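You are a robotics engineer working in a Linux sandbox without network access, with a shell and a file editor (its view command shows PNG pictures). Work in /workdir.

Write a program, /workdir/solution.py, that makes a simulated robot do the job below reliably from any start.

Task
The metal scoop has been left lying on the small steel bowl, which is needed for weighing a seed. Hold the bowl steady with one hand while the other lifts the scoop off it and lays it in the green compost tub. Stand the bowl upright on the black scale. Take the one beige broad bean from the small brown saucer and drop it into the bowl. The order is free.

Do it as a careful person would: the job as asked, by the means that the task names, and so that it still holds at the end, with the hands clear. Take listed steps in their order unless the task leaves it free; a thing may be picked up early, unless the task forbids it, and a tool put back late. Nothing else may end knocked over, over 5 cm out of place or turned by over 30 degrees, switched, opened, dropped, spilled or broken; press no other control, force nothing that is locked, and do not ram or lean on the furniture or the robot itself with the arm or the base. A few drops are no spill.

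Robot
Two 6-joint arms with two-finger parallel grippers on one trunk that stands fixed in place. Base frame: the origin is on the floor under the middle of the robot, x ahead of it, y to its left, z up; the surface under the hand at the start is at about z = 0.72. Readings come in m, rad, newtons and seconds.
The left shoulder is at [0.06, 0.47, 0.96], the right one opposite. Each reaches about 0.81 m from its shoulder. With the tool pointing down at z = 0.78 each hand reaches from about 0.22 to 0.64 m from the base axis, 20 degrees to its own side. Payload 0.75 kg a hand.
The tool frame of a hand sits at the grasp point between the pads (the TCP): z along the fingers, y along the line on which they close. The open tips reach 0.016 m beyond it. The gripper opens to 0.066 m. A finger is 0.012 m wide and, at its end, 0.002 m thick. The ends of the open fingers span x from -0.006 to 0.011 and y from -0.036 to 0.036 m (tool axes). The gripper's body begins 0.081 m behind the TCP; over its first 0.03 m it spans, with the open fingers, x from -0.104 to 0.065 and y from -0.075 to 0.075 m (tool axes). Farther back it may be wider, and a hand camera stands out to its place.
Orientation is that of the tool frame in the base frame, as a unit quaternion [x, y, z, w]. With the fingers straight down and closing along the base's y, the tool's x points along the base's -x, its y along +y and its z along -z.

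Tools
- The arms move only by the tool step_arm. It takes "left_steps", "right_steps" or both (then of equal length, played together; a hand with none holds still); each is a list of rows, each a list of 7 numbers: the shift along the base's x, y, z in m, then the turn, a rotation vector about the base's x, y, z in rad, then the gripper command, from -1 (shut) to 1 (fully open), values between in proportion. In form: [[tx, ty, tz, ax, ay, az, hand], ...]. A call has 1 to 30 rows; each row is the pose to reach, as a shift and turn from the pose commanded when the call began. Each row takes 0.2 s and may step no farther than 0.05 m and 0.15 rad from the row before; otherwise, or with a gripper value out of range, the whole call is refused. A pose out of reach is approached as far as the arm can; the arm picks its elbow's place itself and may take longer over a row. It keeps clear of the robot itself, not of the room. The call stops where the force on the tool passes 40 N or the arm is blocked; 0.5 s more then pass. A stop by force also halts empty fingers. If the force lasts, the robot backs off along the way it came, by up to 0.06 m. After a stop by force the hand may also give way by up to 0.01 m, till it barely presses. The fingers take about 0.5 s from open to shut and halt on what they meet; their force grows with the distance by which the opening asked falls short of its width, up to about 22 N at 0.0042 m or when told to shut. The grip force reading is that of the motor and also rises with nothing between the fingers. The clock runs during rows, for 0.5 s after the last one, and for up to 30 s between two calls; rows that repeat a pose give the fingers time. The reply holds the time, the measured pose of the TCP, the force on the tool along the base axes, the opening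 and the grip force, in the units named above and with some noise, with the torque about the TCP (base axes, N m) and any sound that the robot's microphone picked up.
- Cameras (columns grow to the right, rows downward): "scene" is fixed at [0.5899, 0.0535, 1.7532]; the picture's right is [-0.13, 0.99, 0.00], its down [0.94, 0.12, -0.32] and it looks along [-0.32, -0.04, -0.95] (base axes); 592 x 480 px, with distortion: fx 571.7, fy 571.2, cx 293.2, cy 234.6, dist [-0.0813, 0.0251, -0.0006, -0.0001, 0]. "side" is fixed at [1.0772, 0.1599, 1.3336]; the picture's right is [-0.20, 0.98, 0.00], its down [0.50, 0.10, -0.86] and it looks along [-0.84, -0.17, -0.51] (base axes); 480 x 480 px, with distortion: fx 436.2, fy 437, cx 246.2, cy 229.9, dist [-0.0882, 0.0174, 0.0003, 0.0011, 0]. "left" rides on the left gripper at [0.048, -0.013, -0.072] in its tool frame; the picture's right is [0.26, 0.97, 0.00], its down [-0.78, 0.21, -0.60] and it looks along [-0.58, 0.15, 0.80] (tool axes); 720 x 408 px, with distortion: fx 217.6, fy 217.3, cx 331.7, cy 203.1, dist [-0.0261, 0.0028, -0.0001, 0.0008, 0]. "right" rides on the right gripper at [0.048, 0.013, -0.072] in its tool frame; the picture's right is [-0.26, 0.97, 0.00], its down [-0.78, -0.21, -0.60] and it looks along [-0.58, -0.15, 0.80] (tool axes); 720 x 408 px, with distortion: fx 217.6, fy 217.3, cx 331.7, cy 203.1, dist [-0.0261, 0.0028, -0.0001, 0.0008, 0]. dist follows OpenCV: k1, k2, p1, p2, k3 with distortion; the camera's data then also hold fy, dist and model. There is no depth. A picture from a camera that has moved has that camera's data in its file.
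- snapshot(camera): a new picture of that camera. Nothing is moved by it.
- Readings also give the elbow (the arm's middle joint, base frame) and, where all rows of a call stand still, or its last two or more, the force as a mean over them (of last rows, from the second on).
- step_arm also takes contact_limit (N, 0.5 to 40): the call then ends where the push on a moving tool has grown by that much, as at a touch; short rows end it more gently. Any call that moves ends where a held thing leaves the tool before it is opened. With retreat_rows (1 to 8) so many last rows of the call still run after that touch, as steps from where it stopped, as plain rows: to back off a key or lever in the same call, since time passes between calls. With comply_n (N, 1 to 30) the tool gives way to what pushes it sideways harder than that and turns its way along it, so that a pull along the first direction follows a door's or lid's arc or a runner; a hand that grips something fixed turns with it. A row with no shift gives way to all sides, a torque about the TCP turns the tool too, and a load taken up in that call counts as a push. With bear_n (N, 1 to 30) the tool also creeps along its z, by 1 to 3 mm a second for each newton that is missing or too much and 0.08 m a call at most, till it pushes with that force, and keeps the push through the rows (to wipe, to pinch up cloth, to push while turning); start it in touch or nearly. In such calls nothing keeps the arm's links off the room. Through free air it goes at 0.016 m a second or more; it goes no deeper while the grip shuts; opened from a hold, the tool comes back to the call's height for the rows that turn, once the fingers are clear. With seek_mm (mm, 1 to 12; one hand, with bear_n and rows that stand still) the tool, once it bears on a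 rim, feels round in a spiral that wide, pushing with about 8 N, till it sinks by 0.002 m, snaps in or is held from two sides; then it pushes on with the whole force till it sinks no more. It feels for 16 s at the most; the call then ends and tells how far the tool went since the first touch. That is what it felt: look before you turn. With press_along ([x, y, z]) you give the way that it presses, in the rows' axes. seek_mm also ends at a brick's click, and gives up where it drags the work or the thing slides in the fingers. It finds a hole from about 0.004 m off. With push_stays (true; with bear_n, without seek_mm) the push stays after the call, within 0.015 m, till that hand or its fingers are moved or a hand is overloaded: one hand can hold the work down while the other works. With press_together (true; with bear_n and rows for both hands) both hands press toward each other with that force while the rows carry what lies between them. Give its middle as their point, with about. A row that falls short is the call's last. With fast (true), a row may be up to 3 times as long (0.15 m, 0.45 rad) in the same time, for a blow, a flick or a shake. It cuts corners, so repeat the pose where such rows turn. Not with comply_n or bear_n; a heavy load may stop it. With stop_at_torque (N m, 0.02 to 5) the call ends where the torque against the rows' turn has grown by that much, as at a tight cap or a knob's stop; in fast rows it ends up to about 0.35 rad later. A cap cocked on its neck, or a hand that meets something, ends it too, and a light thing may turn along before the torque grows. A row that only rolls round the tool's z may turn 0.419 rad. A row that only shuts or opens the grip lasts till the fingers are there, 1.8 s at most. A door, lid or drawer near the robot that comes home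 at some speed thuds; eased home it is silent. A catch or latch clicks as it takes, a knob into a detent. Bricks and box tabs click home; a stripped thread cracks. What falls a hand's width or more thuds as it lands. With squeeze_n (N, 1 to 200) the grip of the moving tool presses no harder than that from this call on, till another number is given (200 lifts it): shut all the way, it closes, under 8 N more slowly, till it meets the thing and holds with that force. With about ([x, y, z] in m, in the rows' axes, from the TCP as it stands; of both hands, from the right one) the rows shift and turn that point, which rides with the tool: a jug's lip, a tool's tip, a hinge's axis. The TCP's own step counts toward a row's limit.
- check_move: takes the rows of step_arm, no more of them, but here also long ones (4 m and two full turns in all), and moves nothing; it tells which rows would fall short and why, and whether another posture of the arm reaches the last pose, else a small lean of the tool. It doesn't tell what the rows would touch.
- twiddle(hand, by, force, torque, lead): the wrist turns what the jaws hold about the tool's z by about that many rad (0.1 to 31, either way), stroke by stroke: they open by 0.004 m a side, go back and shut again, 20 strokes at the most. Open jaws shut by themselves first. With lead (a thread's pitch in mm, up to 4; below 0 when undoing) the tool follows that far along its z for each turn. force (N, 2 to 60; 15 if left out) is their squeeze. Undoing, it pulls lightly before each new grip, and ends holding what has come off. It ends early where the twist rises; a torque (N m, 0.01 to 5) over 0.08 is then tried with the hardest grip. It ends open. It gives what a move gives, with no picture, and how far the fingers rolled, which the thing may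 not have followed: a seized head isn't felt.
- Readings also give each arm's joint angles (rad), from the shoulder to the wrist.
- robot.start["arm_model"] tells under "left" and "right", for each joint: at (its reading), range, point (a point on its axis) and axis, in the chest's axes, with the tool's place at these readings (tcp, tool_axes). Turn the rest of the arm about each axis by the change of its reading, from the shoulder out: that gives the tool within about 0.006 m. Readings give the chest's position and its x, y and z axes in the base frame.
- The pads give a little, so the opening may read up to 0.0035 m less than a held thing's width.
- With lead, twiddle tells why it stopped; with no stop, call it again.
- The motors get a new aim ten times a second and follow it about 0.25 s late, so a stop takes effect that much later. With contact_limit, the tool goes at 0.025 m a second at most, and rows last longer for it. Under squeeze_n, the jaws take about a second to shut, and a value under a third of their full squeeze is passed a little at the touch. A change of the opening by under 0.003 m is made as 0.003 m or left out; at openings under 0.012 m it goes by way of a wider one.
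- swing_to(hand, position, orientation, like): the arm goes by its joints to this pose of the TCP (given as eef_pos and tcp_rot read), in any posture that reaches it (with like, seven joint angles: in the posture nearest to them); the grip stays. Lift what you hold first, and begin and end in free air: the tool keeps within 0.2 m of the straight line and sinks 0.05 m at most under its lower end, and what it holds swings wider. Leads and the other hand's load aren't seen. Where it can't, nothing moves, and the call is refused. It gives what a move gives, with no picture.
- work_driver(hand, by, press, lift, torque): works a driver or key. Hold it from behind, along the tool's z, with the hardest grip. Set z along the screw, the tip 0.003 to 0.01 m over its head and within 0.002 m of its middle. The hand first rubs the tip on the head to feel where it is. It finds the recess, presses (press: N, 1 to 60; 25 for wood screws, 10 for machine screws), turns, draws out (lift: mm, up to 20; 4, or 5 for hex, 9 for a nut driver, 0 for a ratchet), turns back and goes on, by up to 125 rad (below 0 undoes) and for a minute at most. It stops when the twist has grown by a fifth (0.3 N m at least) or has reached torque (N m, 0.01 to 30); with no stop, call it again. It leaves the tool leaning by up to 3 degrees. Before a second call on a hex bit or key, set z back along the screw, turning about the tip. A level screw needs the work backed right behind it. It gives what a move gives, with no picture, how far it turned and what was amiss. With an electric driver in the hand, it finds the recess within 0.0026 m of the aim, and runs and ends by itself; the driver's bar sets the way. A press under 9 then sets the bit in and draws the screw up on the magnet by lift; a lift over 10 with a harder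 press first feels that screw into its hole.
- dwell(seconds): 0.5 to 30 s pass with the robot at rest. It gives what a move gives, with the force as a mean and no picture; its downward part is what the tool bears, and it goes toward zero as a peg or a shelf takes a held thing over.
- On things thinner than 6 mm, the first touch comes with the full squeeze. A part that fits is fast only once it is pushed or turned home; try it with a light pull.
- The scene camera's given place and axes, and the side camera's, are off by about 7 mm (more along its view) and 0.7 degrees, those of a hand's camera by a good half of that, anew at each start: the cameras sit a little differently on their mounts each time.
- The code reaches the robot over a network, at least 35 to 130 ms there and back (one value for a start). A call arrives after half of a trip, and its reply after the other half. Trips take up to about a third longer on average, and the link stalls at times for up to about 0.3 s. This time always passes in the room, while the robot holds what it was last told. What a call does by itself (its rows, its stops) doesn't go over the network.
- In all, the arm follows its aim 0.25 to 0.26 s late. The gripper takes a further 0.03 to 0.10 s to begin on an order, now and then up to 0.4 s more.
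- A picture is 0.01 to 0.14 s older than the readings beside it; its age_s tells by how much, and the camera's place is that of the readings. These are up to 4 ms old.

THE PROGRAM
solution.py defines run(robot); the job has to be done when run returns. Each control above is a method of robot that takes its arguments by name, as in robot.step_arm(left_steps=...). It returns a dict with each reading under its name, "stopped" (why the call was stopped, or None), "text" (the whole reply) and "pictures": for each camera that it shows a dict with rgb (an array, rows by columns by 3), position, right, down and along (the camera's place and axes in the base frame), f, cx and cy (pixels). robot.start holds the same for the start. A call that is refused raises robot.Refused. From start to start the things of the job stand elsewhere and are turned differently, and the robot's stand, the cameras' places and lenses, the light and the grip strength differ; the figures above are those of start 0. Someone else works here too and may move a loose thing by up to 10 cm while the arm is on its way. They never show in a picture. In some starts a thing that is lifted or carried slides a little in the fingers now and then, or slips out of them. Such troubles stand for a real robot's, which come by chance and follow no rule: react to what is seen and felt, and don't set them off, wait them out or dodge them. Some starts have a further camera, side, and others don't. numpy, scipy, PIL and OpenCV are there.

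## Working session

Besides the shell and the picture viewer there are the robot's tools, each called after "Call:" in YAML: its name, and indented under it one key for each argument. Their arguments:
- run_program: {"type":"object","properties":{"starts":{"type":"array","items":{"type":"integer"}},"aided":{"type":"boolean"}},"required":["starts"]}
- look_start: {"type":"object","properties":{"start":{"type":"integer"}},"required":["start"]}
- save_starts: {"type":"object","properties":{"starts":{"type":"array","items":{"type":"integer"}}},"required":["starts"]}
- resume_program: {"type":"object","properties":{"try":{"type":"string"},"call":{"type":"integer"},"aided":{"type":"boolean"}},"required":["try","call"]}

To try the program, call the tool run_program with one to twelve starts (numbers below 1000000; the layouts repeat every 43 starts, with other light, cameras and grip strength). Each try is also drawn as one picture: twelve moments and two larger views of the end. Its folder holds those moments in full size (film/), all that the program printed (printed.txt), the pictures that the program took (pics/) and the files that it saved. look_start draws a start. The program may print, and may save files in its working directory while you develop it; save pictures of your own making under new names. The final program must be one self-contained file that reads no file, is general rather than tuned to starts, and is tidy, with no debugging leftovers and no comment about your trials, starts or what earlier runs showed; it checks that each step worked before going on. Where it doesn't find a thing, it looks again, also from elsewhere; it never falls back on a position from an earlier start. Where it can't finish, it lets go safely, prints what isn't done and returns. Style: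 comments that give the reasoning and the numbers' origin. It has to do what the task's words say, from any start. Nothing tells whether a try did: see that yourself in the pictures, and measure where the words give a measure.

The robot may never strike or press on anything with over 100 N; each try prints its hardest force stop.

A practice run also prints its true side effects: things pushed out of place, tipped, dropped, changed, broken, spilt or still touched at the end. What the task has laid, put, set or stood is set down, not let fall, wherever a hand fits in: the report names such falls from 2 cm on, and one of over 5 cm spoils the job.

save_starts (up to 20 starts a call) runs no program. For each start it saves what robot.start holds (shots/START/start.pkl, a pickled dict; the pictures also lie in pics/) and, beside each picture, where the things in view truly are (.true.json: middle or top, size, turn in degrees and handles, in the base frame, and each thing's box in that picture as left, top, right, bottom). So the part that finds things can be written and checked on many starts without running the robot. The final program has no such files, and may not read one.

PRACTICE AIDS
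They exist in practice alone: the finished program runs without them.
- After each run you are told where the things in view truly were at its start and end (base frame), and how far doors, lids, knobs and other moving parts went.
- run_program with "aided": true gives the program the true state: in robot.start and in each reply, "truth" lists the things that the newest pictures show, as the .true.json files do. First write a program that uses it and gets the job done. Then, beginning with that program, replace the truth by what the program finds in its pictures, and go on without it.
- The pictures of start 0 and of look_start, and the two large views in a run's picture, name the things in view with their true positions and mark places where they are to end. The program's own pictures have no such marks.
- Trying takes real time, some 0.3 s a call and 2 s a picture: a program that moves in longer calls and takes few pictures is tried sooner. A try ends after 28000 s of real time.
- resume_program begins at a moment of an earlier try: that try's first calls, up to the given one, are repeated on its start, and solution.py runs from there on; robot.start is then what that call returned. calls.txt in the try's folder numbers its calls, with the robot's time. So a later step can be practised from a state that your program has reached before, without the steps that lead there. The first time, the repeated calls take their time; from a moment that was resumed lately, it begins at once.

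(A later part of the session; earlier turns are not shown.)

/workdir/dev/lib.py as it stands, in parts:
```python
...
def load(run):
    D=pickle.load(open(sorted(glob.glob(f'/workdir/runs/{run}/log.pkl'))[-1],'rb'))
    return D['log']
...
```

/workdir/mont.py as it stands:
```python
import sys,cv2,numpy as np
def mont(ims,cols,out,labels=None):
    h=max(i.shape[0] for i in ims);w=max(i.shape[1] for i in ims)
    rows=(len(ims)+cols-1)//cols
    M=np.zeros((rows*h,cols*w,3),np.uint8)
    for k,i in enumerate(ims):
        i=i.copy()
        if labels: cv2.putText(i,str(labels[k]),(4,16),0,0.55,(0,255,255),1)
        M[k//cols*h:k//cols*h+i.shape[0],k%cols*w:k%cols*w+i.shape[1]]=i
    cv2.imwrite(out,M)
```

```bash
cd /workdir && ls . dev; cat dev/ed.py dev/lib.py dev/show.py; cat runs/010_start1/out.txt
```

```text
.:
build.sh
dev
lst.py
mont.py
pics
runs
shots
solution.py
src
src_old
start0
v

dev:
ba2.py
ba3.py
ba4.py
base.py
cls.py
e1.py
e2.py
e3.py
e4.py
ed.py
fing.py
fing2.py
fing3.py
fr.py
lag.py
lib.py
m1.py
m2.py
m3.py
sfm.py
shape.py
show.py
t1.py
v1.py
v2.py
def edit(f,*pairs):
    f='/workdir/src/'+f; d=open(f).read()
    for a,b in zip(pairs[::2],pairs[1::2]):
        assert d.count(a)==1,(d.count(a),a)
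        d=d.replace(a,b)
    open(f,'w').write(d)
def between(f,a,b,new):
    f='/workdir/src/'+f; d=open(f).read(); i=d.index(a); j=d.index(b,i+1) if b else len(d)
    open(f,'w').write(d[:i]+new+d[j:])
import pickle,sys,cv2,numpy as np,glob,time,types,os
sys.path.insert(0,'/workdir')
from mont import mont
for f in ('a_head','b_arm','c_shapes','d_view','e_hand','f_job'): exec(compile(open(f'/workdir/src/{f}.py').read(),f,'exec'))
np.set_printoptions(precision=1,suppress=True,linewidth=200)
def load(run):
    D=pickle.load(open(sorted(glob.glob(f'/workdir/runs/{run}/log.pkl'))[-1],'rb'))
    return D['log']
def view_of(l):
    pic=dict(l['pic'],rgb=cv2.imdecode(l['pic']['rgb'],1)); v=View(pic); s=l['state']
    v.eye,v.pivot,v.tip,v.tip_doubt=s['eye'],s['pivot'],s['tip'],s['tip_doubt']; v.seen=np.unpackbits(s['seen'])[:v.seen.size].reshape(v.seen.shape).astype(np.float32)
    return v
def fits_of(l): return [(globals()[f['shape']],Sighting(f['p'],f['R'],f['tip'],0,f['quality'],f['sight'])) for f in l['fits']]
def draw(v,fits,zoom=1,crop=None):
    im=v.rgb[...,::-1].copy(); im=255*(im/255)**.8; im[...,0]=np.maximum(im[...,0],(1-v.seen)*90)
    im=cv2.resize(im.astype(np.uint8),None,fx=zoom,fy=zoom,interpolation=cv2.INTER_AREA if zoom<1 else cv2.INTER_CUBIC); allp=[]
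    for sh,pl in fits:
        tip=getattr(pl,'tip',np.zeros(2)); P=Place(v.as_seen(pl.p,tip),turn([*tip,0])@pl.R)
        pts,sg=v.probes(sh,P,0.0); uv=(v.pixels(P.of(pts[:len(sg)]))+.5)*zoom-.5; allp.append(uv)
        for q in uv:
            if abs(q).max()<5000: cv2.circle(im,tuple(np.round(q*8).astype(int)),7,(0,255,255),-1,cv2.LINE_AA,3)
    if crop:
        c=np.median(np.vstack(allp),0) if allp else np.array(im.shape[1::-1])/2; x0=int(np.clip(c[0]-crop[0]/2,0,max(0,im.shape[1]-crop[0]))); y0=int(np.clip(c[1]-crop[1]/2,0,max(0,im.shape[0]-crop[1])))
        im=im[y0:y0+crop[1],x0:x0+crop[0]]
    return im
# show.py RUN:idx,idx,a-b,tag ... [z=0.66]
exec(open('/workdir/dev/lib.py').read())
ims=[];lab=[];z=.66;crop=None
for a in sys.argv[1:]:
    if a.startswith('z='): z=float(a[2:]); continue
    if a.startswith('c='): crop=tuple(map(int,a[2:].split('x'))); continue
    run,w=a.split(':'); L=load(run)
    for x in w.split(','):
        if x.lstrip('-').isdigit(): I=[int(x)%len(L)]
        elif x[0].isdigit(): I=range(int(x.split('-')[0]),min(len(L),int(x.split('-')[1])+1))
        else: I=[i for i,l in enumerate(L) if l['tag']==x]
        for i in I:
            l=L[i]; ims.append(draw(view_of(l),fits_of(l),z,crop)); lab.append(f"{run[-7:]} {i} {l['tag']} "+' '.join(f"{f['quality']:.2f}" for f in l['fits']))
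mont(ims,max(1,1450//max(i.shape[1] for i in ims)),'v/a.png',lab)
  r t=3 to [ 290. -350. 1050.] err [-0.5  2.   3.7] deg [0.5 0.2 0. ] way [-1 -1  1 -1  1 -1] q [0.48, -0.33, 1.93, 0.01, 1.54, 0.48] Fz 2.9 gap 66.0
  l t=5 to [ 290.  350. 1050.] err [ 0.4  2.4 -0.2] deg [-0.1  0.2 -0.1] way [-1 -1  1  0  1 -1] q [0.47, -0.33, 1.95, 0.0, 1.53, 0.47] Fz 3.5 gap 66.0
 [0] look scene
     TUB [415.5 337.6 753.7] yaw -1 tip [0. 0.] q 0.72 s 0.99 off [  8.5 -18.4  33.7] trueyaw -1.0
  l t=8 to [ 365.5  337.6 1020. ] err [ 0.4 -1.1  1.7] deg [-0.2 -0.1  0.3] way [-1  1 -1 -1 -1 -1] q [0.41, -0.08, 1.79, 0.0, 1.43, 0.41] Fz -4.2 gap 66.0
 [1] look left shift [-1.6 -0.4  2.1] cq 0.69
     TUB [403.1 349.  730.9] yaw 176 tip [-1.4 -1.3] q 0.77 s 0.81 off [-3.9 -7.  10.9] trueyaw -1.0
  l t=11 to [ 290.  350. 1050.] err [ 0.2 -1.4  1.2] deg [-0.1 -0.6 -0.1] way [ 1 -1  1 -1  1  1] q [0.49, -0.33, 1.94, -0.0, 1.52, 0.49] Fz 3.0 gap 66.0
 [2] look scene
     SCALE [ 420.6 -214.8  709.9] yaw 0 tip [ 0. -0.] q 0.85 s 1.00 off [ -4.4 -14.8 -10.1] trueyaw -90.0
  r t=14 to [ 370.6 -214.8 1020. ] err [-0.3 -2.  -2. ] deg [ 0.1 -0.1 -0.1] way [ 1  1 -1 -1  1  1] q [0.68, 0.14, 1.53, 0.0, 1.47, 0.69] Fz -7.7 gap 66.0
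 [3] look right shift [ 0.5  3.1 -1. ] cq 0.82
     SCALE [ 425.5 -187.   717.4] yaw 4 tip [ 0.2 -0.3] q 0.80 s 0.93 off [ 0.5 13.  -2.6] trueyaw -90.0
 [4] look scene
     STACK [454.   39.6 718.8] yaw 89 tip [ 0. -0.] q 0.61 s 1.00 off [ -1.  -10.4  -1.2] trueyaw -90.0
  r t=19 to [ 348.   -43.3 1020. ] err [ 0.5  1.3 -8.7] deg [-0.5  0.   0.2] way [ 1  1 -1 -1  1  1] q [0.98, 0.61, 0.84, -0.0, 1.71, 0.97] Fz -10.4 gap 66.0
 [5] look right shift [ 0.4  3.  -0.9] cq 0.77
     STACK [447.   66.9 720.2] yaw 94 tip [ 0.1 -0.1] q 0.55 s 0.72 off [-8.  16.9  0.2] trueyaw -90.0
  r t=27 to [353.6  46.9 881.7] err [-2.2 -6.1 -7.6] deg [-2.   1.7 -0. ] way [ 1  1  1 -1 -1 -1] q [1.12, 0.75, 1.07, -0.23, 1.08, -0.46] Fz 5.8 gap 15.3
 [6] look right shift [ 0.4  3.1 -0.9] cq 0.77
     STACK [449.9  62.1 722.1] yaw 94 tip [ 0.6 -0.5] q 0.54 s 0.75 off [-5.1 12.1  2.1] trueyaw -90.0
  r t=30 to [375.1  50.6 827.2] err [1.7 2.2 4. ] deg [ 0.6  0.3 -0. ] way [-1  1 -1 -1 -1  1] q [1.09, 0.85, 1.05, -0.24, 0.94, -0.46] Fz 3.1 gap 15.3
 [7] look right shift [ 0.4  3.  -0.9] cq 0.75
     STACK [449.9  59.7 720.2] yaw 95 tip [ 1.2 -1.7] q 0.57 s 0.72 off [-5.1  9.7  0.2] trueyaw -90.0
  r t=33 to [386.1  53.5 791.6] err [-1.4  0.8  0.1] deg [0.4 0.1 0.1] way [-1  1 -1 -1 -1  1] q [1.08, 0.92, 1.06, -0.28, 0.84, -0.44] Fz 4.2 gap 15.3
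 [8] look right shift [ 0.3  3.  -0.9] cq 0.73
     STACK [451.   60.5 719.9] yaw 97 tip [ 2.  -2.2] q 0.53 s 0.66 off [-4.  10.5 -0.1] trueyaw -90.0
  r t=36 to [395.4  56.7 769.2] err [ 0.3 -0.1  0. ] deg [-0.1 -0.1  0.3] way [-1  1 -1  1 -1 -1] q [1.07, 0.98, 1.03, -0.28, 0.79, -0.49] Fz 5.0 gap 15.3
 [9] bowl0 right shift [ 0.3  3.  -0.9] cq 0.73
     gap 15.3 | dish [455.  50. 743.] y-90 t0 | scoop [455.  41. 778.] y-89 t9 | bean [330. -50. 727.] y-90 t0
 [10] bowlheld right shift [ 0.3  3.  -0.9] cq 0.73
     gap 2.0 | dish [454.  52. 744.] y-87 t2 | scoop [452.  42. 779.] y-88 t9 | bean [330. -50. 727.] y-90 t0
  l t=44 to [484.3 139.  919.9] err [ -5.8   0.4 -11.5] deg [ 0.3  2.3 -0.3] way [-1  1 -1  1  1 -1] q [0.48, 0.52, 1.45, 0.63, 1.0, -1.25] Fz 1.0 gap 21.8
 [11] look left shift [-1.7 -0.3  2.3] cq 0.62
     STACK [448.7  48.5 721.5] yaw 88 tip [-1.  -3.7] q 0.57 s 0.83 off [-5.3 -3.5  2.5] trueyaw -87.0
  l t=47 to [486.   81.5 863.9] err [-0.1 -1.9 -0.6] deg [-0.2  0.  -0.2] way [ 1  1 -1 -1 -1 -1] q [0.58, 0.71, 1.26, 0.62, 0.97, -1.34] Fz 2.2 gap 21.8
 [12] look left shift [-1.8 -0.2  2.2] cq 0.61
     STACK [449.5  51.  723. ] yaw 88 tip [-1.5 -4.8] q 0.53 s 0.60 off [-4.5 -1.   4. ] trueyaw -87.0
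  l t=50 to [484.7  62.6 831.6] err [ 2.   2.  -0.3] deg [ 0.2  0.4 -0. ] way [ 1  1 -1  1 -1 -1] q [0.6, 0.79, 1.24, 0.64, 0.9, -1.36] Fz 3.8 gap 21.8
 [13] look left shift [-1.9 -0.2  2.3] cq 0.61
     STACK [451.5  56.3 726.9] yaw 78 tip [-0.4 -4.4] q 0.42 s 0.45 off [-2.5  4.3  7.9] trueyaw -87.0
 probe [[1, 1, 1, 1, 1], [1, 1, 1, 1, 1]]
  l t=54 to [484.7  45.6 810.5] err [-0.5  0.6 -1.1] deg [ 0.1  0.3 -0.2] way [ 1  1 -1 -1  1 -1] q [0.62, 0.92, 1.04, 0.59, 1.04, -1.43] Fz 3.2 gap 21.8
 [14] scoop0 left shift [-1.9 -0.2  2.3] cq 0.61
     gap 21.8 | dish [454.  52. 744.] y-87 t2 | scoop [452.  42. 779.] y-88 t9 | bean [330. -50. 727.] y-90 t0
 [15] scoopheld left shift [-1.9 -0.2  2.3] cq 0.61
     gap 2.7 | dish [454.  52. 744.] y-87 t1 | scoop [451.  48. 779.] y-100 t11 | bean [330. -50. 727.] y-90 t0 | thought [451.3  46.4 784.6] y80 pitch 9
  l t=59 to [489.7  50.6 850.5] err [-1.2 -1.2 -2.2] deg [ 0.3  0.4 -0.7] way [-1 -1 -1 -1  1  1] q [0.61, 0.88, 0.99, 0.57, 1.13, -1.38] Fz -10.7 gap 2.4
 [16] scooplift left shift [-1.9 -0.2  2.3] cq 0.61
     gap 2.4 | dish [454.  52. 744.] y-87 t2 | scoop [456.  52. 814.] y-99 t15 | bean [330. -50. 727.] y-90 t0 | thought [455.4  50.8 822.9] y80 pitch 9
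  l t=61 to [499.7  95.6 895.5] err [-1.1  0.5 -2.2] deg [0.2 0.2 0.3] way [-1 -1  1 -1  1 -1] q [0.53, 0.74, 1.09, 0.56, 1.19, -1.42] Fz -5.3 gap 2.4
 [17] look left shift [-1.9 -0.2  2.3] cq 0.61
     SCOOP [463.4  91.7 863.4] yaw 78 tip [ -2.5 -10. ] q 0.59 s 0.33 off [-2.6 -5.3 47.4] trueyaw -98.0
 [18] scooplift2 left shift [-1.9 -0.2  2.3] cq 0.61
     gap 2.4 | dish [454.  52. 745.] y-87 t2 | scoop [466.  97. 860.] y-98 t15 | bean [330. -50. 727.] y-90 t0 | thought [469.1  90.3 858. ] y80 pitch 9
  l t=66 to [432.1 346.6 913.7] err [-0.2  1.4 -1.4] deg [ 0.5  0.2 -0.2] way [-1 -1  1 -1  1 -1] q [0.06, 0.27, 1.83, 0.57, 1.22, -1.97] Fz -5.6 gap 2.0
 [19] nearTub left shift [-1.9 -0.2  2.3] cq 0.61
     gap 2.0 | dish [454.  53. 745.] y-87 t2 | scoop [398. 348. 882.] y-98 t15 | bean [330. -50. 727.] y-90 t0 | thought [402.3 342.7 877.1] y79 pitch 9
  l t=70 to [424.1 313.1 908.7] err [-0.8 -1.7 -1.4] deg [0.2 0.7 0.1] way [ 1  1 -1 -1  1 -1] q [0.34, 0.5, 1.44, 0.14, 1.62, -2.27] Fz -1.6 gap 2.0
 [20] look left shift [-1.9 -0.2  2.3] cq 0.61
     SCOOP [392.8 335.5 877.7] yaw 25 tip [-1.1  1. ] q 0.38 s 0.34 off [-11.2  -9.5  46.7] trueyaw -151.0
 [21] look left shift [-1.9 -0.2  2.3] cq 0.61
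     TUB [400.1 349.1 728.2] yaw 179 tip [-0.2 -4.1] q 0.82 s 0.23 off [-6.9 -6.9  8.2] trueyaw -1.0
  l t=73 to [431.9 319.3 883. ] err [ 0.1 -0.4  0.6] deg [-0.1 -0.1 -0.6] way [-1  1  1 -1 -1  1] q [0.32, 0.53, 1.46, 0.14, 1.54, -2.23] Fz 4.8 gap 2.0
 [22] look left shift [-1.9 -0.2  2.3] cq 0.61
     TUB [404.4 349.9 723.6] yaw 178 tip [-1.  -3.5] q 0.73 s 0.29 off [-2.6 -6.1  3.6] trueyaw -1.0
  l t=76 to [436.  320.  825.4] err [-1.6  0.1  0.8] deg [-0.3 -0.1  0.2] way [-1  1  1  1 -1 -1] q [0.3, 0.63, 1.5, 0.16, 1.41, -2.26] Fz 4.0 gap 2.0
 [23] intub0 left shift [-1.9 -0.2  2.3] cq 0.61
     gap 2.0 | dish [454.  53. 745.] y-87 t2 | scoop [413. 352. 804.] y-146 t19 | bean [330. -50. 727.] y-90 t0 | thought [402.1 341.1 796.2] y30 pitch 15
    lower 2:0.8/1 4:0.2/2 6:0.5/2 8:1.9/4 10:2.6/4 12:1.7/4 14:2.0/3 16:3.2/4
 [24] intub left shift [-1.9 -0.2  2.3] cq 0.61
     gap 2.0 | dish [454.  53. 745.] y-87 t2 | scoop [414. 352. 790.] y-146 t19 | bean [330. -50. 727.] y-90 t0 | thought [402.9 341.4 782.5] y29 pitch 15
 [25] released left shift [-1.9 -0.2  2.3] cq 0.61
     gap 20.1 | dish [454.  53. 745.] y-87 t2 | scoop [418. 351. 763.] y-147 t15 | bean [330. -50. 727.] y-90 t0
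  l t=89 to [450.3 321.2 849.6] err [-0.8 -1.   3.5] deg [ 0.1 -0.5  0.2] way [-1 -1 -1 -1  1  1] q [0.3, 0.63, 1.41, 0.15, 1.51, -2.25] Fz -7.9 gap 20.1
  l t=91 to [449.5 320.2 890. ] err [1.2 0.5 0.1] deg [0. 0. 0.] way [-1 -1 -1 -1  1  1] q [0.3, 0.58, 1.36, 0.15, 1.61, -2.24] Fz -8.8 gap 20.1
  l t=100 to [ 354.4  349.9 1020. ] err [ 0.6 -0.4  0.7] deg [-1.3 -2.1 -0.7] way [ 1 -1 -1 -1  1  1] q [0.38, -0.15, 1.87, 0.01, 1.38, 0.37] Fz -8.2 gap 66.0
 [26] look left shift [-1.8 -0.2  2.2] cq 0.62
     TUB [400.6 349.9 730.1] yaw 176 tip [-1.4 -1.8] q 0.77 s 0.81 off [-6.4 -6.1 10.1] trueyaw -1.0
  l t=103 to [ 290.  350. 1050.] err [0.  0.4 1.7] deg [ 0.3 -0.2  0.5] way [ 1 -1  1 -1  1  1] q [0.49, -0.33, 1.94, -0.01, 1.53, 0.49] Fz 4.2 gap 66.0
 [27] bowlheld2 right shift [ 0.3  3.  -0.9] cq 0.73
     gap 2.0 | dish [454.  53. 745.] y-87 t2 | scoop [417. 351. 762.] y-147 t14 | bean [330. -50. 727.] y-90 t0 | thought [451.9  60.8 720.2] y98 pitch -0
  r t=106 to [396.2  56.6 809.3] err [ 0.6 -0.6 -1.1] deg [-0.3  0.1  0.7] way [-1 -1 -1  1  1 -1] q [1.06, 0.91, 1.02, -0.25, 0.87, -0.55] Fz -10.2 gap 2.0
 [28] look right shift [ 0.3  3.  -0.9] cq 0.73
     BOWL [451.2  62.5 762.6] yaw 98 tip [-1.  -1.8] q 0.63 s 0.63 off [-2.8 10.5  4.6] trueyaw -86.0
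 [29] bowllift right shift [ 0.3  3.  -0.9] cq 0.73
     gap 2.0 | dish [454.  52. 784.] y-86 t2 | scoop [417. 351. 762.] y-147 t14 | bean [330. -50. 727.] y-90 t0 | thought [452.6  61.7 764.3] y98 pitch -2
  r t=111 to [ 374.6 -186.8  823.3] err [1.4 5.1 7.3] deg [ 1.5 -1.   0.8] way [-1 -1  1 -1 -1  1] q [0.88, 0.35, 1.97, -0.53, 0.64, 0.42] Fz -6.5 gap 2.0
 [30] look right shift [ 0.3  3.  -0.9] cq 0.73
     SCALE [ 422.4 -193.6  718.2] yaw 4 tip [ 0.9 -0.2] q 0.78 s 0.35 off [-2.6  6.4 -1.8] trueyaw -90.0
  r t=114 to [ 402.5 -155.5  809.1] err [-0.4 -2.9 -2.1] deg [-0.3  0.1 -0.2] way [-1  1 -1  1  1 -1] q [0.87, 0.52, 1.77, -0.45, 0.74, 0.33] Fz 2.0 gap 2.0
  r t=116 to [ 402.5 -155.5  794.1] err [-1.  -0.3  0.1] deg [-0.   0.1 -0.1] way [ 1  1 -1 -1 -1  1] q [0.87, 0.55, 1.77, -0.46, 0.71, 0.35] Fz 5.4 gap 2.0
 [31] overpan right shift [ 0.3  3.  -0.9] cq 0.73
     gap 2.0 | dish [ 440. -200.  769.] y-136 t1 | scoop [417. 351. 762.] y-147 t14 | bean [330. -50. 727.] y-90 t0 | thought [ 439.4 -191.9  745.8] y48 pitch -0
    lower 2:0.8/5 4:0.5/5 6:0.5/6 8:-1.1/4 10:0.8/5 12:2.7/8 14:4.7/10
 [32] onscale right shift [ 0.3  3.  -0.9] cq 0.73
     gap 2.0 | dish [ 443. -199.  761.] y-136 t0 | scoop [417. 351. 762.] y-147 t14 | bean [330. -50. 727.] y-90 t0 | thought [ 441.7 -190.4  736.5] y49 pitch 0
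 [33] stood right shift [ 0.3  3.  -0.9] cq 0.73
     gap 18.0 | dish [ 443. -199.  761.] y-136 t0 | scoop [417. 351. 762.] y-147 t14 | bean [330. -50. 727.] y-90 t0
  r t=128 to [ 389.8 -152.5  822.4] err [ 1.  -2.   0.7] deg [ 0.2 -0.2  0.2] way [ 1 -1  1  1  1 -1] q [0.89, 0.46, 1.8, -0.45, 0.75, 0.34] Fz -8.6 gap 18.0
  r t=130 to [ 390.8 -154.5  890. ] err [0.6 0.3 0.8] deg [-0.1 -0.1 -0.1] way [ 1 -1 -1  1  1 -1] q [0.89, 0.34, 1.73, -0.38, 0.93, 0.24] Fz -10.8 gap 18.0
  r t=133 to [ 391.7 -190.4 1020. ] err [ 2.5  1.6 -0.3] deg [-1.3 -1.  -1.3] way [-1 -1 -1  1  1  1] q [0.71, 0.27, 1.35, -0.03, 1.53, 0.74] Fz -10.0 gap 65.6
 [34] look right shift [ 0.3  3.  -0.8] cq 0.74
     BOWL_ON_SCALE [ 441.4 -190.   744.1] yaw -0 tip [ 1.  -0.7] q 0.56 s 1.00 off [-1.6  9.   6.1] trueyaw -136.0
 [35] look scene
     SAUCER [329.4 -59.9 720.4] yaw -0 tip [ 0. -0.] q 0.69 s 1.00 off [-0.6 -9.9  0.4] trueyaw -90.0
  r t=137 to [ 279.4  -59.9 1020. ] err [-0.5 -1.2 -0.9] deg [-0.2 -0.3  0. ] way [ 1  1 -1  1  1  1] q [1.08, 0.37, 1.2, -0.01, 1.57, 1.08] Fz -8.8 gap 65.6
 [36] look right shift [ 0.4  3.  -0.8] cq 0.74
     SAUCER [326.4 -37.9 717.8] yaw -0 tip [ 0.7 -0.1] q 0.76 s 1.00 off [-3.6 12.1 -2.2] trueyaw -90.0
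  r t=144 to [326.3 -35.9 857.8] err [ 0.3 -1.5 -1.1] deg [-0.1  1.8 -0.3] way [-1  1 -1  1 -1 -1] q [1.01, 0.65, 1.28, 0.03, 1.22, -0.57] Fz 3.7 gap 25.8
 [37] look right shift [ 0.3  3.  -0.7] cq 0.74
     SAUCER [328.7 -41.8 718.7] yaw -0 tip [ 0.6 -0.2] q 0.77 s 0.95 off [-1.3  8.2 -1.3] trueyaw -90.0
     BEAN [329.6 -40.9 723. ] yaw -87 tip [ 0.6 -0.2] q 0.65 s 1.00 off [-0.4  9.1 -1. ] trueyaw -90.0
  r t=148 to [329.3 -38.  789. ] err [-2.4 -2.5 -1.1] deg [-0.2  0.7  0.3] way [ 1  1  1 -1 -1 -1] q [1.01, 0.75, 1.36, 0.01, 1.04, -0.63] Fz 6.1 gap 25.8
 [38] look right shift [ 0.1  2.9 -0.4] cq 0.73
     SAUCER [327.8 -44.3 718.5] yaw -0 tip [ 1.3 -0.1] q 0.76 s 0.78 off [-2.2  5.7 -1.5] trueyaw -90.0
     BEAN [328.5 -43.2 723.1] yaw 93 tip [ 1.3 -0.1] q 0.60 s 1.00 off [-1.5  6.8 -0.9] trueyaw -90.0
  r t=151 to [328.2 -40.3 757.1] err [-1.6 -1.3 -2.6] deg [-0.3  0.3  0.3] way [-1  1  1 -1 -1 -1] q [1.01, 0.8, 1.38, 0.01, 0.95, -0.63] Fz 5.2 gap 25.8
 [39] look right shift [-0.   2.9 -0.1] cq 0.72
     SAUCER [327.4 -44.9 718.4] yaw -0 tip [2. 0.] q 0.76 s 0.72 off [-2.6  5.1 -1.6] trueyaw -90.0
     BEAN [328.6 -42.6 722.7] yaw 100 tip [2. 0.] q 0.50 s 1.00 off [-1.4  7.4 -1.3] trueyaw -90.0
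  r t=154 to [328.  -39.3 744.7] err [-0.4 -0.1  1.8] deg [ 0.   0.1 -0.1] way [-1  1  1  1 -1 -1] q [1.01, 0.81, 1.39, 0.02, 0.91, -0.74] Fz 6.1 gap 25.8
    lower 2:-0.0/6 4:1.1/6 6:3.1/10
 [40] bean0 right shift [-0.   2.9 -0.1] cq 0.72
     gap 25.8 | dish [ 443. -199.  761.] y-136 t0 | scoop [417. 351. 762.] y-147 t14 | bean [330. -49. 727.] y-90 t0
 [41] beanheld right shift [-0.   2.9 -0.1] cq 0.72
     gap 14.3 | dish [ 443. -199.  761.] y-136 t0 | scoop [417. 351. 762.] y-147 t14 | bean [333. -48. 727.] y-88 t0
  r t=162 to [329.  -37.7 772. ] err [ 0.3 -0.6 -0.3] deg [-0.1 -0.1  0.2] way [ 1 -1  1 -1  1  1] q [1.01, 0.76, 1.38, 0.02, 0.96, -0.75] Fz -8.6 gap 14.3
 [42] beanlift right shift [-0.   2.9 -0.1] cq 0.72
     gap 14.3 | dish [ 443. -199.  761.] y-136 t0 | scoop [417. 351. 762.] y-147 t14 | bean [333. -49. 757.] y-87 t0 | thought [330.  -41.  755.6] y-80 pitch -0
  r t=164 to [329.3 -38.3 840. ] err [1.7 1.3 0.5] deg [ 0.  -0.3 -0. ] way [ 1 -1 -1 -1  1  1] q [1.01, 0.65, 1.34, 0.01, 1.11, -0.75] Fz -9.5 gap 14.3
  r t=168 to [ 441.5 -190.3  883. ] err [1.8 1.  1.9] deg [-0.1  0.1 -0.2] way [-1 -1 -1  1  1 -1] q [0.62, 0.49, 1.47, 0.03, 1.17, -0.96] Fz -8.2 gap 14.3
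 [43] look right shift [-0.   2.9 -0.1] cq 0.72
     BOWL_ON_SCALE [ 443.7 -195.9  740.9] yaw -0 tip [ 1.5 -1.1] q 0.64 s 0.82 off [0.7 3.1 2.9] trueyaw -136.0
  r t=171 to [ 442.9 -193.6  814.9] err [-0.  -0.3  0. ] deg [ 0.2  0.1 -0.3] way [-1  1  1 -1 -1  1] q [0.62, 0.58, 1.57, 0.02, 0.96, -0.96] Fz 6.1 gap 14.3
 [44] look right shift [-0.   2.9 -0.1] cq 0.72
     BOWL_ON_SCALE [ 441.8 -195.8  738.4] yaw -0 tip [ 1.6 -1.9] q 0.62 s 0.72 off [-1.2  3.2  0.4] trueyaw -136.0
  r t=174 to [ 441.8 -192.4  772.4] err [-1.7 -0.2  2.1] deg [-0.1  0.5  0.3] way [ 1  1  1 -1 -1  1] q [0.63, 0.65, 1.59, 0.01, 0.86, -0.96] Fz 6.9 gap 14.3
 [45] inbowl right shift [-0.   2.9 -0.1] cq 0.72
     gap 14.3 | dish [ 443. -199.  761.] y-136 t0 | scoop [417. 351. 762.] y-147 t14 | bean [ 441. -201.  761.] y-97 t1 | thought [ 440.5 -195.6  758.4] y-90 pitch 0
  r t=179 to [ 439.2 -194.7  852.4] err [0.9 0.7 0.5] deg [-0.3 -0.3 -0.2] way [-1 -1 -1 -1  1  1] q [0.63, 0.5, 1.56, -0.0, 1.03, -0.94] Fz -10.0 gap 26.2
 [46] look right shift [-0.   2.9 -0.2] cq 0.70
     BOWL_ON_SCALE [ 440.7 -195.5  739.4] yaw -0 tip [ 1.3 -2.3] q 0.63 s 0.86 off [-2.3  3.5  1.4] trueyaw -136.0
     BEAN [ 437.8 -197.9  741.4] yaw 84 tip [ 1.3 -2.3] q 0.77 s 1.00 off [-2.2  4.1 -0.6] trueyaw -98.0
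  r t=182 to [ 438.6 -195.   892.9] err [ 0.9  0.3 -0.8] deg [0. 0. 0.] way [-1 -1 -1 -1  1  1] q [0.63, 0.44, 1.52, -0.0, 1.14, -0.94] Fz -9.9 gap 26.2
  r t=183 to [ 439.5 -194.7  892.1] err [0. 0. 0.] deg [0. 0. 0.] way [-1 -1 -1 -1  1  1] q [0.63, 0.44, 1.52, -0.0, 1.14, -0.94] Fz -9.9 gap 26.2
  r t=189 to [ 290. -350. 1050.] err [ 3.3 -1.   3.3] deg [ 0.2 -2.3 -0.5] way [-1 -1  1  1  1  1] q [0.48, -0.34, 1.95, -0.01, 1.5, 0.49] Fz 4.0 gap 66.0
```

```bash
cd /workdir && ls runs/010_start1 runs/010_start1/film; cat runs/010_start1/printed.txt; grep -A1 -E "intub|released" runs/010_start12/out.txt runs/009_start0/out.txt | cut -c1-260; grep "lower" runs/010_start12/out.txt runs/009_start0/out.txt
```

```text
runs/010_start1:
calls.txt
film
film.png
log.pkl
out.txt
pics
printed.txt
solution.py

runs/010_start1/film:
00_0s.png
01_11s.png
02_27s.png
03_44s.png
04_56s.png
05_76s.png
06_89s.png
07_111s.png
08_124s.png
09_144s.png
10_162s.png
11_189s.png
posture (0, 0, 0) True [   0.    0. -100.]
runs/010_start12/out.txt: [23] intub0 left shift [-4.7 -1.   7.3] cq 0.53
runs/010_start12/out.txt-     gap 2.2 | dish [355.   1. 745.] y-90 t2 | scoop [317. 305. 786.] y-118 t24 | bean [ 230. -100.  727.] y-90 t0 | thought [312.2 306.5 789.6] y58 pitch 15
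--
runs/010_start12/out.txt: [24] intub left shift [-4.7 -1.   7.3] cq 0.53
runs/010_start12/out.txt-     gap 2.2 | dish [355.   1. 745.] y-90 t2 | scoop [317. 304. 767.] y-120 t20 | bean [ 230. -100.  727.] y-90 t0 | thought [312.9 306.  770. ] y58 pitch 15
runs/010_start12/out.txt: [25] released left shift [-4.7 -1.   7.3] cq 0.53
runs/010_start12/out.txt-     gap 20.2 | dish [355.   1. 745.] y-90 t2 | scoop [323. 306. 763.] y-121 t5 | bean [ 230. -100.  727.] y-90 t0
--
runs/009_start0/out.txt: [21] intub0 left shift [0.7 4.9 2.5] cq 0.66
runs/009_start0/out.txt-     gap 0.8 | dish [451.   2. 744.] y-87 t1 | scoop [340. 285. 791.] y-146 t20 | bean [ 330. -100.  727.] y-90 t0 | thought [344.  285.5 804.1] y35 pitch 15
--
runs/009_start0/out.txt: [22] intub left shift [0.7 4.9 2.5] cq 0.66
runs/009_start0/out.txt-     gap 0.8 | dish [451.   2. 744.] y-87 t1 | scoop [338. 284. 761.] y-146 t10 | bean [ 330. -100.  727.] y-90 t0 | thought [345.1 285.4 771.6] y35 pitch 15
runs/009_start0/out.txt: [23] released left shift [0.7 4.9 2.5] cq 0.66
runs/009_start0/out.txt-     gap 19.9 | dish [451.   2. 744.] y-87 t1 | scoop [341. 281. 763.] y-149 t10 | bean [ 330. -100.  727.] y-90 t0
runs/010_start12/out.txt:    lower 2:0.5/4 4:0.5/4 6:1.1/5 8:1.4/5 10:1.7/6 12:1.8/6 14:2.0/6 16:2.8/6 18:2.6/8 20:3.0/7 22:3.5/8
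runs/010_start12/out.txt:    lower 2:-0.7/5 4:-0.7/6 6:-0.8/4 8:0.1/6 10:2.0/8 12:3.8/14
runs/009_start0/out.txt:    lower 2:0.6/2 4:0.2/2 6:1.7/4 8:0.3/2 10:0.9/3 12:1.2/4 14:1.6/2 16:1.3/4 18:1.1/4 20:1.6/5 22:1.7/5 24:2.3/4 26:2.0/5 28:1.7/6 30:2.0/5 32:2.6/6 34:3.2/6
```

View /workdir/start0/pics/000_scene.png

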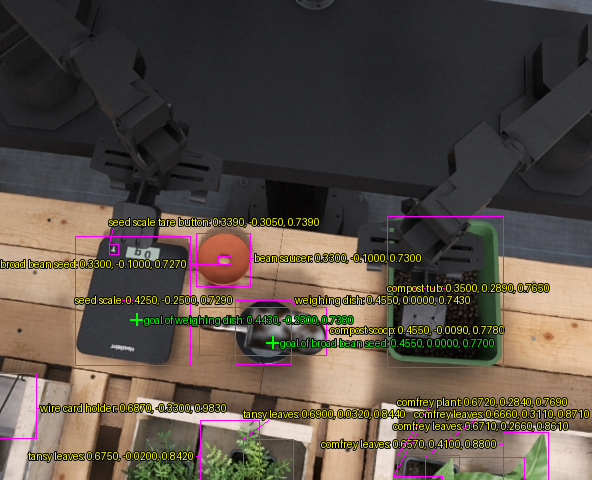

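```bash
cd /workdir && cat > dev/q1.py <<'E'
exec(open('/workdir/dev/lib.py').read())
for run in ('009_start0','010_start1','010_start12'):
    L=load(run)
    for l in L:
        if l['tag'] in ('scoop0','scooplift2','nearTub','intub0','intub','released','bowlheld2'):
            t=l['truth']['compost scoop']; print(run,l['tag'],{k:t[k] for k in t if k not in('name','box')})
    print(L[-1]['truth']['compost tub'])
E
python dev/q1.py | cut -c1-250
```

```text
009_start0 scoop0 {'centre': [0.448, -0.008, 0.779], 'size': [0.219, 0.075, 0.041], 'yaw': -87.0, 'tilt': 8, 'foot_top_z': [0.743, 0.815], 'handles': [[0.453, -0.073, 0.774]]}
009_start0 scooplift2 {'centre': [0.464, 0.043, 0.86], 'size': [0.219, 0.075, 0.041], 'yaw': -87.0, 'tilt': 13, 'foot_top_z': [0.817, 0.903], 'handles': [[0.468, -0.022, 0.854]]}
009_start0 nearTub {'centre': [0.343, 0.271, 0.874], 'size': [0.219, 0.075, 0.041], 'yaw': -87.0, 'tilt': 14, 'foot_top_z': [0.828, 0.92], 'handles': [[0.347, 0.206, 0.866]]}
009_start0 intub0 {'centre': [0.34, 0.285, 0.791], 'size': [0.219, 0.075, 0.041], 'yaw': -146.0, 'tilt': 20, 'foot_top_z': [0.732, 0.849], 'handles': [[0.288, 0.249, 0.774]]}
009_start0 intub {'centre': [0.338, 0.284, 0.761], 'size': [0.219, 0.075, 0.041], 'yaw': -146.0, 'tilt': 10, 'foot_top_z': [0.72, 0.802], 'handles': [[0.284, 0.247, 0.754]]}
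009_start0 released {'centre': [0.341, 0.281, 0.763], 'size': [0.219, 0.075, 0.041], 'yaw': -149.0, 'tilt': 10, 'foot_top_z': [0.725, 0.801], 'handles': [[0.286, 0.245, 0.759]]}
009_start0 bowlheld2 {'centre': [0.342, 0.28, 0.763], 'size': [0.219, 0.075, 0.041], 'yaw': -149.0, 'tilt': 11, 'foot_top_z': [0.724, 0.802], 'handles': [[0.286, 0.245, 0.759]]}
{'name': 'compost tub', 'centre': [0.35, 0.289, 0.765], 'size': [0.24, 0.18, 0.09], 'yaw': -176.0, 'tilt': 0, 'foot_top_z': [0.72, 0.81]}
010_start1 scoop0 {'centre': [0.452, 0.042, 0.779], 'size': [0.219, 0.075, 0.041], 'yaw': -88.0, 'tilt': 9, 'foot_top_z': [0.742, 0.817], 'handles': [[0.456, -0.023, 0.775]]}
010_start1 scooplift2 {'centre': [0.466, 0.097, 0.86], 'size': [0.219, 0.075, 0.041], 'yaw': -98.0, 'tilt': 15, 'foot_top_z': [0.816, 0.904], 'handles': [[0.458, 0.032, 0.855]]}
010_start1 nearTub {'centre': [0.398, 0.348, 0.882], 'size': [0.219, 0.075, 0.041], 'yaw': -98.0, 'tilt': 15, 'foot_top_z': [0.837, 0.927], 'handles': [[0.39, 0.283, 0.875]]}
010_start1 intub0 {'centre': [0.413, 0.352, 0.804], 'size': [0.219, 0.075, 0.041], 'yaw': -146.0, 'tilt': 19, 'foot_top_z': [0.748, 0.859], 'handles': [[0.361, 0.316, 0.786]]}
010_start1 intub {'centre': [0.414, 0.352, 0.79], 'size': [0.219, 0.075, 0.041], 'yaw': -146.0, 'tilt': 19, 'foot_top_z': [0.735, 0.846], 'handles': [[0.362, 0.316, 0.773]]}
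010_start1 released {'centre': [0.418, 0.351, 0.763], 'size': [0.219, 0.075, 0.041], 'yaw': -147.0, 'tilt': 15, 'foot_top_z': [0.725, 0.8], 'handles': [[0.364, 0.313, 0.762]]}
010_start1 bowlheld2 {'centre': [0.417, 0.351, 0.762], 'size': [0.219, 0.075, 0.041], 'yaw': -147.0, 'tilt': 14, 'foot_top_z': [0.724, 0.8], 'handles': [[0.364, 0.313, 0.76]]}
{'name': 'compost tub', 'centre': [0.407, 0.356, 0.765], 'size': [0.24, 0.18, 0.09], 'yaw': -1.0, 'tilt': 0, 'foot_top_z': [0.72, 0.81]}
010_start12 scoop0 {'centre': [0.352, -0.009, 0.779], 'size': [0.219, 0.075, 0.041], 'yaw': -88.0, 'tilt': 8, 'foot_top_z': [0.742, 0.816], 'handles': [[0.355, -0.075, 0.775]]}
010_start12 scooplift2 {'centre': [0.369, 0.044, 0.86], 'size': [0.219, 0.075, 0.041], 'yaw': -92.0, 'tilt': 15, 'foot_top_z': [0.816, 0.904], 'handles': [[0.367, -0.022, 0.854]]}
010_start12 nearTub {'centre': [0.299, 0.303, 0.865], 'size': [0.219, 0.075, 0.041], 'yaw': -92.0, 'tilt': 15, 'foot_top_z': [0.823, 0.907], 'handles': [[0.298, 0.238, 0.861]]}
010_start12 intub0 {'centre': [0.317, 0.305, 0.786], 'size': [0.219, 0.075, 0.041], 'yaw': -118.0, 'tilt': 24, 'foot_top_z': [0.723, 0.849], 'handles': [[0.287, 0.25, 0.769]]}
010_start12 intub {'centre': [0.317, 0.304, 0.767], 'size': [0.219, 0.075, 0.041], 'yaw': -120.0, 'tilt': 20, 'foot_top_z': [0.712, 0.822], 'handles': [[0.285, 0.248, 0.755]]}
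010_start12 released {'centre': [0.323, 0.306, 0.763], 'size': [0.219, 0.075, 0.041], 'yaw': -121.0, 'tilt': 5, 'foot_top_z': [0.732, 0.793], 'handles': [[0.29, 0.249, 0.761]]}
010_start12 bowlheld2 {'centre': [0.325, 0.305, 0.762], 'size': [0.219, 0.075, 0.041], 'yaw': -120.0, 'tilt': 9, 'foot_top_z': [0.727, 0.798], 'handles': [[0.294, 0.247, 0.76]]}
{'name': 'compost tub', 'centre': [0.313, 0.313, 0.765], 'size': [0.24, 0.18, 0.09], 'yaw': 85.0, 'tilt': 0, 'foot_top_z': [0.72, 0.81]}
```

```bash
cd /workdir && python dev/show.py 010_start1:20,22,24,25,26 009_start0:intub z=0.66
```

```text
(no output)
```

View /workdir/v/a.png

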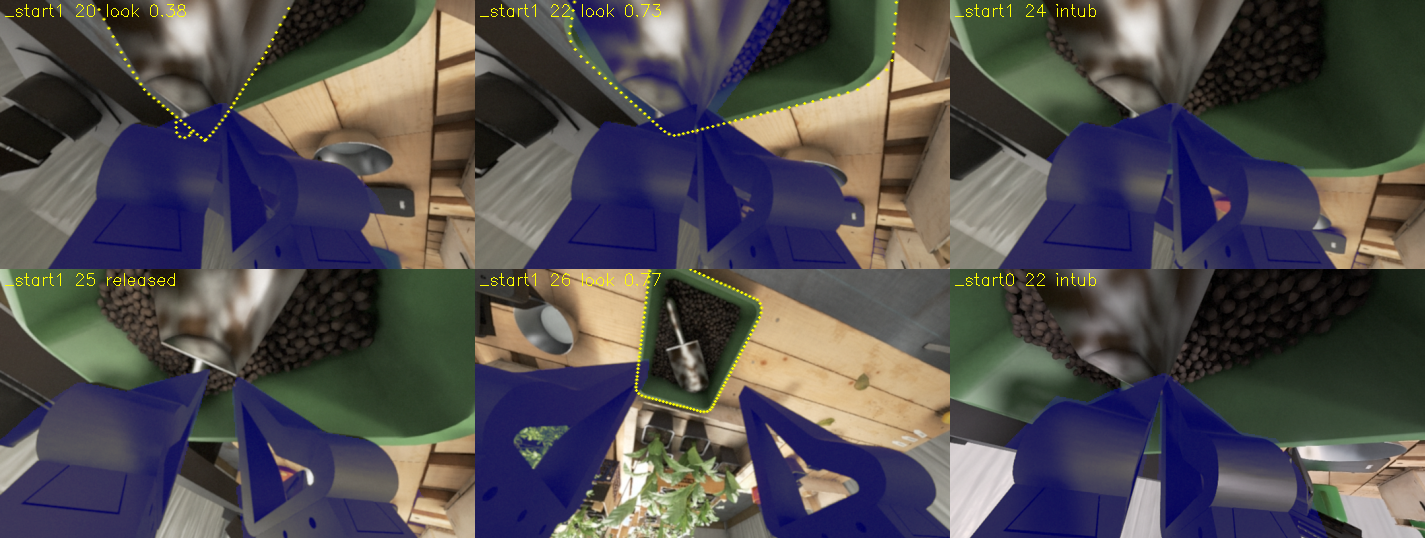

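```bash
cd /workdir && sed -n 12,40p runs/010_start25/out.txt | cut -c1-200; echo; sed -n 12,48p runs/010_start12/out.txt | cut -c1-200; cat dev/v1.py; ls shots/0 shots/0/*
```

```text
 [3] look right shift [ 0.2  3.3 -0.4] cq 0.60
     SCALE [ 421.2 -262.4  716.7] yaw -2 tip [1.5 1.3] q 0.75 s 0.85 off [-3.8 37.6 -3.3] trueyaw -90.0
 [4] look scene
     STACK [464.2 -56.6 715.3] yaw 89 tip [ 0. -0.] q 0.57 s 1.00 off [ 9.2 -6.6 -4.7] trueyaw -90.0
  r t=18 to [ 388.2  -87.  1020. ] err [ 4.3 -0.5 -6.9] deg [-0.5  0.  -0.3] way [ 1  1 -1 -1  1  1] q [0.86, 0.56, 0.91, -0.0, 1.68, 0.86] Fz -8.6 gap 65.9
 [5] look right shift [ 0.2  3.3 -0.2] cq 0.63
     STACK [445.7 -31.9 719.9] yaw 88 tip [3.  2.4] q 0.58 s 0.95 off [-9.3 18.1 -0.1] trueyaw -90.0
  r t=26 to [355.7 -47.8 882.2] err [-2.7 -4.7 -3.6] deg [-0.9  1.7  0.5] way [ 1  1  1 -1 -1 -1] q [1.01, 0.46, 1.57, -0.18, 0.84, -0.44] Fz 5.7 gap 14.8
 [6] look right shift [ 0.3  3.3 -0.1] cq 0.68
     STACK [448.9 -54.1 716.3] yaw 84 tip [3.5 3.2] q 0.53 s 0.74 off [-6.1 -4.1 -3.7] trueyaw -90.0
  r t=29 to [376.9 -55.3 822.3] err [2.2 3.  3.9] deg [0.6 0.  0. ] way [-1  1 -1 -1 -1  1] q [0.97, 0.58, 1.57, -0.21, 0.69, -0.37] Fz 4.7 gap 14.8
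 [7] look right shift [ 0.2  3.3 -0.1] cq 0.68
     STACK [452.  -58.1 718.1] yaw 85 tip [4.7 3. ] q 0.55 s 0.71 off [-3.  -8.1 -1.9] trueyaw -90.0
  r t=32 to [390.  -54.4 789.9] err [-3.3 -1.9 -2.6] deg [-0.6  0.1  0.1] way [-1  1  1 -1 -1 -1] q [0.95, 0.65, 1.58, -0.23, 0.6, -0.37] Fz 5.9 gap 14.8
 [8] look right shift [ 0.2  3.3 -0.2] cq 0.66
     STACK [454.  -59.9 718.1] yaw 86 tip [5.5 2.1] q 0.52 s 0.65 off [-1.  -9.9 -1.9] trueyaw -90.0
  r t=35 to [398.8 -53.1 767.3] err [ 3.2  5.8 14.9] deg [ 1.3 -1.   0.6] way [-1  1 -1 -1 -1 -1] q [0.93, 0.68, 1.56, -0.23, 0.52, -0.41] Fz 17.0 gap 14.8
 [9] bowl0 right shift [ 0.2  3.3 -0.2] cq 0.66
     gap 14.8 | dish [467. -43. 743.] y-92 t0 | scoop [466. -52. 778.] y-92 t9 | bean [ 330. -150.  727.] y-90 t0
 [10] bowlheld right shift [ 0.2  3.3 -0.2] cq 0.66
     gap 0.0 | dish [475. -37. 743.] y-87 t0 | scoop [488. -47. 779.] y-72 t17 | bean [ 330. -150.  727.] y-90 t0

 [3] look right shift [-4.5  2.3  2.7] cq 0.64
     SCALE [ 327.2 -242.8  714.9] yaw 1 tip [ 0.3 -1.1] q 0.73 s 0.93 off [ 2.2  7.2 -5.1] trueyaw -90.0
 [4] look scene
     STACK [349.5  -9.7 720.5] yaw 90 tip [ 0. -0.] q 0.51 s 1.00 off [-5.5 -9.7  0.5] trueyaw -90.0
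  r t=17 to [ 299.5   -9.7 1020. ] err [  2.9   0.7 -10.5] deg [-0.6  0.  -0.3] way [ 1  1 -1  1  1  1] q [1.09, 0.63, 0.79, -0.0, 1.72, 1.09] Fz -10.7 gap 65.9
 [5] look right shift [-4.6  2.2  2.8] cq 0.64
     STACK [351.7   8.3 718.1] yaw 90 tip [ 1.  -0.9] q 0.55 s 0.94 off [-3.3  8.3 -1.9] trueyaw -90.0
  r t=25 to [255.7  -7.5 878.8] err [-1.5 -2.9  1. ] deg [-0.5  1.5  0. ] way [ 1 -1  1 -1 -1 -1] q [1.27, 0.45, 1.6, -0.34, 0.88, -0.13] Fz -3.5 gap 15.4
 [6] look right shift [-4.6  2.2  2.9] cq 0.67
     STACK [348.2  13.8 719.1] yaw 92 tip [ 0.9 -1.2] q 0.51 s 0.83 off [-6.8 13.8 -0.9] trueyaw -90.0
  r t=28 to [272.4   4.6 824. ] err [-2.2  1.8 -0.9] deg [0.1 0.2 0.5] way [-1  1 -1 -1 -1  1] q [1.26, 0.59, 1.57, -0.4, 0.74, -0.12] Fz 3.3 gap 15.4
 [7] look right shift [-4.6  2.2  2.8] cq 0.66
     STACK [345.9  13.4 718.8] yaw 92 tip [ 0.9 -1.9] q 0.53 s 0.68 off [-9.1 13.4 -1.2] trueyaw -90.0
  r t=31 to [281.9  10.2 790.2] err [-1.4 -0.6 -0.2] deg [0.1 0.  0.5] way [-1  1 -1 -1 -1  1] q [1.24, 0.67, 1.56, -0.45, 0.67, -0.08] Fz 4.3 gap 15.4
 [8] look right shift [-4.6  2.2  2.8] cq 0.64
     STACK [345.5  13.3 717.9] yaw 94 tip [ 1.3 -2.4] q 0.51 s 0.65 off [-9.5 13.3 -2.1] trueyaw -90.0
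  r t=34 to [289.8  12.4 767.2] err [-0.6  0.4 -0.2] deg [ 0.1  0.2 -0.1] way [-1  1 -1 -1 -1  1] q [1.23, 0.73, 1.54, -0.48, 0.62, -0.08] Fz 5.3 gap 15.4
 [9] bowl0 right shift [-4.6  2.2  2.8] cq 0.64
     gap 15.4 | dish [355.   0. 743.] y-90 t0 | scoop [355.  -9. 778.] y-89 t9 | bean [ 230. -100.  727.] y-90 t0
 [10] bowlheld right shift [-4.6  2.2  2.8] cq 0.64
     gap 1.9 | dish [354.   1. 744.] y-90 t2 | scoop [352.  -9. 779.] y-88 t8 | bean [ 230. -100.  727.] y-90 t0
  l t=42 to [377.2  92.3 916.3] err [ -7.5   0.2 -10.4] deg [ 1.3  1.8 -0.7] way [ 1  1 -1  1  1 -1] q [0.71, 0.33, 1.78, 0.67, 0.76, -1.23] Fz -0.1 gap 22.1
 [11] look left shift [-4.9 -0.8  8. ] cq 0.43
     STACK [352.4  -5.4 720.7] yaw 90 tip [-0.3 -5.8] q 0.55 s 0.86 off [-1.6 -6.4  1.7] trueyaw -89.0
  l t=46 to [386.   28.8 863.4] err [-0.8 -0.1 -1.7] deg [-0.2  0.1 -0.3] way [ 1  1 -1 -1 -1  1] q [0.8, 0.55, 1.56, 0.62, 0.69, -1.19] Fz 2.5 gap 22.1
 [12] look left shift [-4.6 -1.   7.2] cq 0.51
     STACK [352.2   0.6 723.3] yaw 91 tip [-2.1 -5.9] q 0.51 s 0.57 off [-1.8 -0.4  4.3] trueyaw -89.0
  l t=49 to [386.3  14.4 831.7] err [-0.   0.  -0.3] deg [ 0.   0.1 -0.2] way [ 1  1 -1  1 -1 -1] q [0.82, 0.63, 1.55, 0.7, 0.61, -1.26] Fz 4.0 gap 22.1
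 [13] look left shift [-4.7 -1.   7.3] cq 0.53
     STACK [352.7   2.7 724.3] yaw 88 tip [-1.8 -6.2] q 0.41 s 0.43 off [-1.3  1.7  5.3] trueyaw -89.0
 probe [[1, 1, 1, 1, 1], [1, 1, 1, 1, 1]]
  l t=52 to [387.3  -2.1 807.9] err [-0.7  1.1 -1.2] deg [ 0.4 -0.3 -0.3] way [ 1  1 -1 -1  1 -1] q [0.84, 0.72, 1.46, 0.68, 0.62, -1.28] Fz 4.1 gap 22.1
 [14] scoop0 left shift [-4.7 -1.   7.3] cq 0.53
     gap 22.1 | dish [354.   1. 744.] y-89 t2 | scoop [352.  -9. 779.] y-88 t8 | bean [ 230. -100.  727.] y-90 t0
 [15] scoopheld left shift [-4.7 -1.   7.3] cq 0.53
     gap 2.6 | dish [355.   0. 744.] y-90 t1 | scoop [351.  -8. 779.] y-92 t11 | bean [ 230. -100.  727.] y-90 t0 | thought [353.1  -7.4 783. ] y91 pitch 9
  l t=57 to [392.3   2.9 847.9] err [ 0.5  0.3 -2.8] deg [ 0.4  0.1 -0.3] way [-1 -1 -1 -1  1  1] q [0.82, 0.65, 1.44, 0.62, 0.71, -1.21] Fz -10.2 gap 2.2
exec(open('/workdir/dev/lib.py').read())
S,OFF,_=pickle.load(open('v/fing2.pkl','rb'))
ims=[];lab=[]
for s in [1,4,11,12,18,20,25,27,28,29]:
    L,cams=load(f'006_start{s}')
    print(s,[(cams[h].shift*1000-OFF[s,h][:3]*1000,round(cams[h].quality,2)) for h in cams])
    l=[l for l in L if l['cam']=='scene'][0]; T=tr(l); v=view_of(l,cams); fits=[]; t0=time.time(); o=''
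    for sh,n in((STACK,'weighing dish'),(TUB,'compost tub'),(SCALE,'seed scale'),(SAUCER,'bean saucer')):
        f=v.find(sh,np.array([.38,0,0]),.55); fits.append((sh,f)); t=T[n]
        o+=f" | {(f.p[:2]-t['centre'][:2])*1000} {wrap(f.yaw-t['yaw']+(180 if sh is STACK else 90 if sh is SCALE else 0),sh.period or 1e-3):.0f} q{f.quality:.2f} s{f.sight:.1f}"
    print('   ',o,round(time.time()-t0,1))
    ims.append(draw(v,fits)); lab.append(s)
mont(ims[:9],3,'v/a.png',lab)
shots/0/start.pkl

shots/0:
pics
start.pkl

shots/0/pics:
000_left.json
000_left.png
000_left.true.json
000_right.json
000_right.png
000_right.true.json
000_scene.json
000_scene.png
000_scene.true.json
000_side.json
000_side.png
000_side.true.json
```

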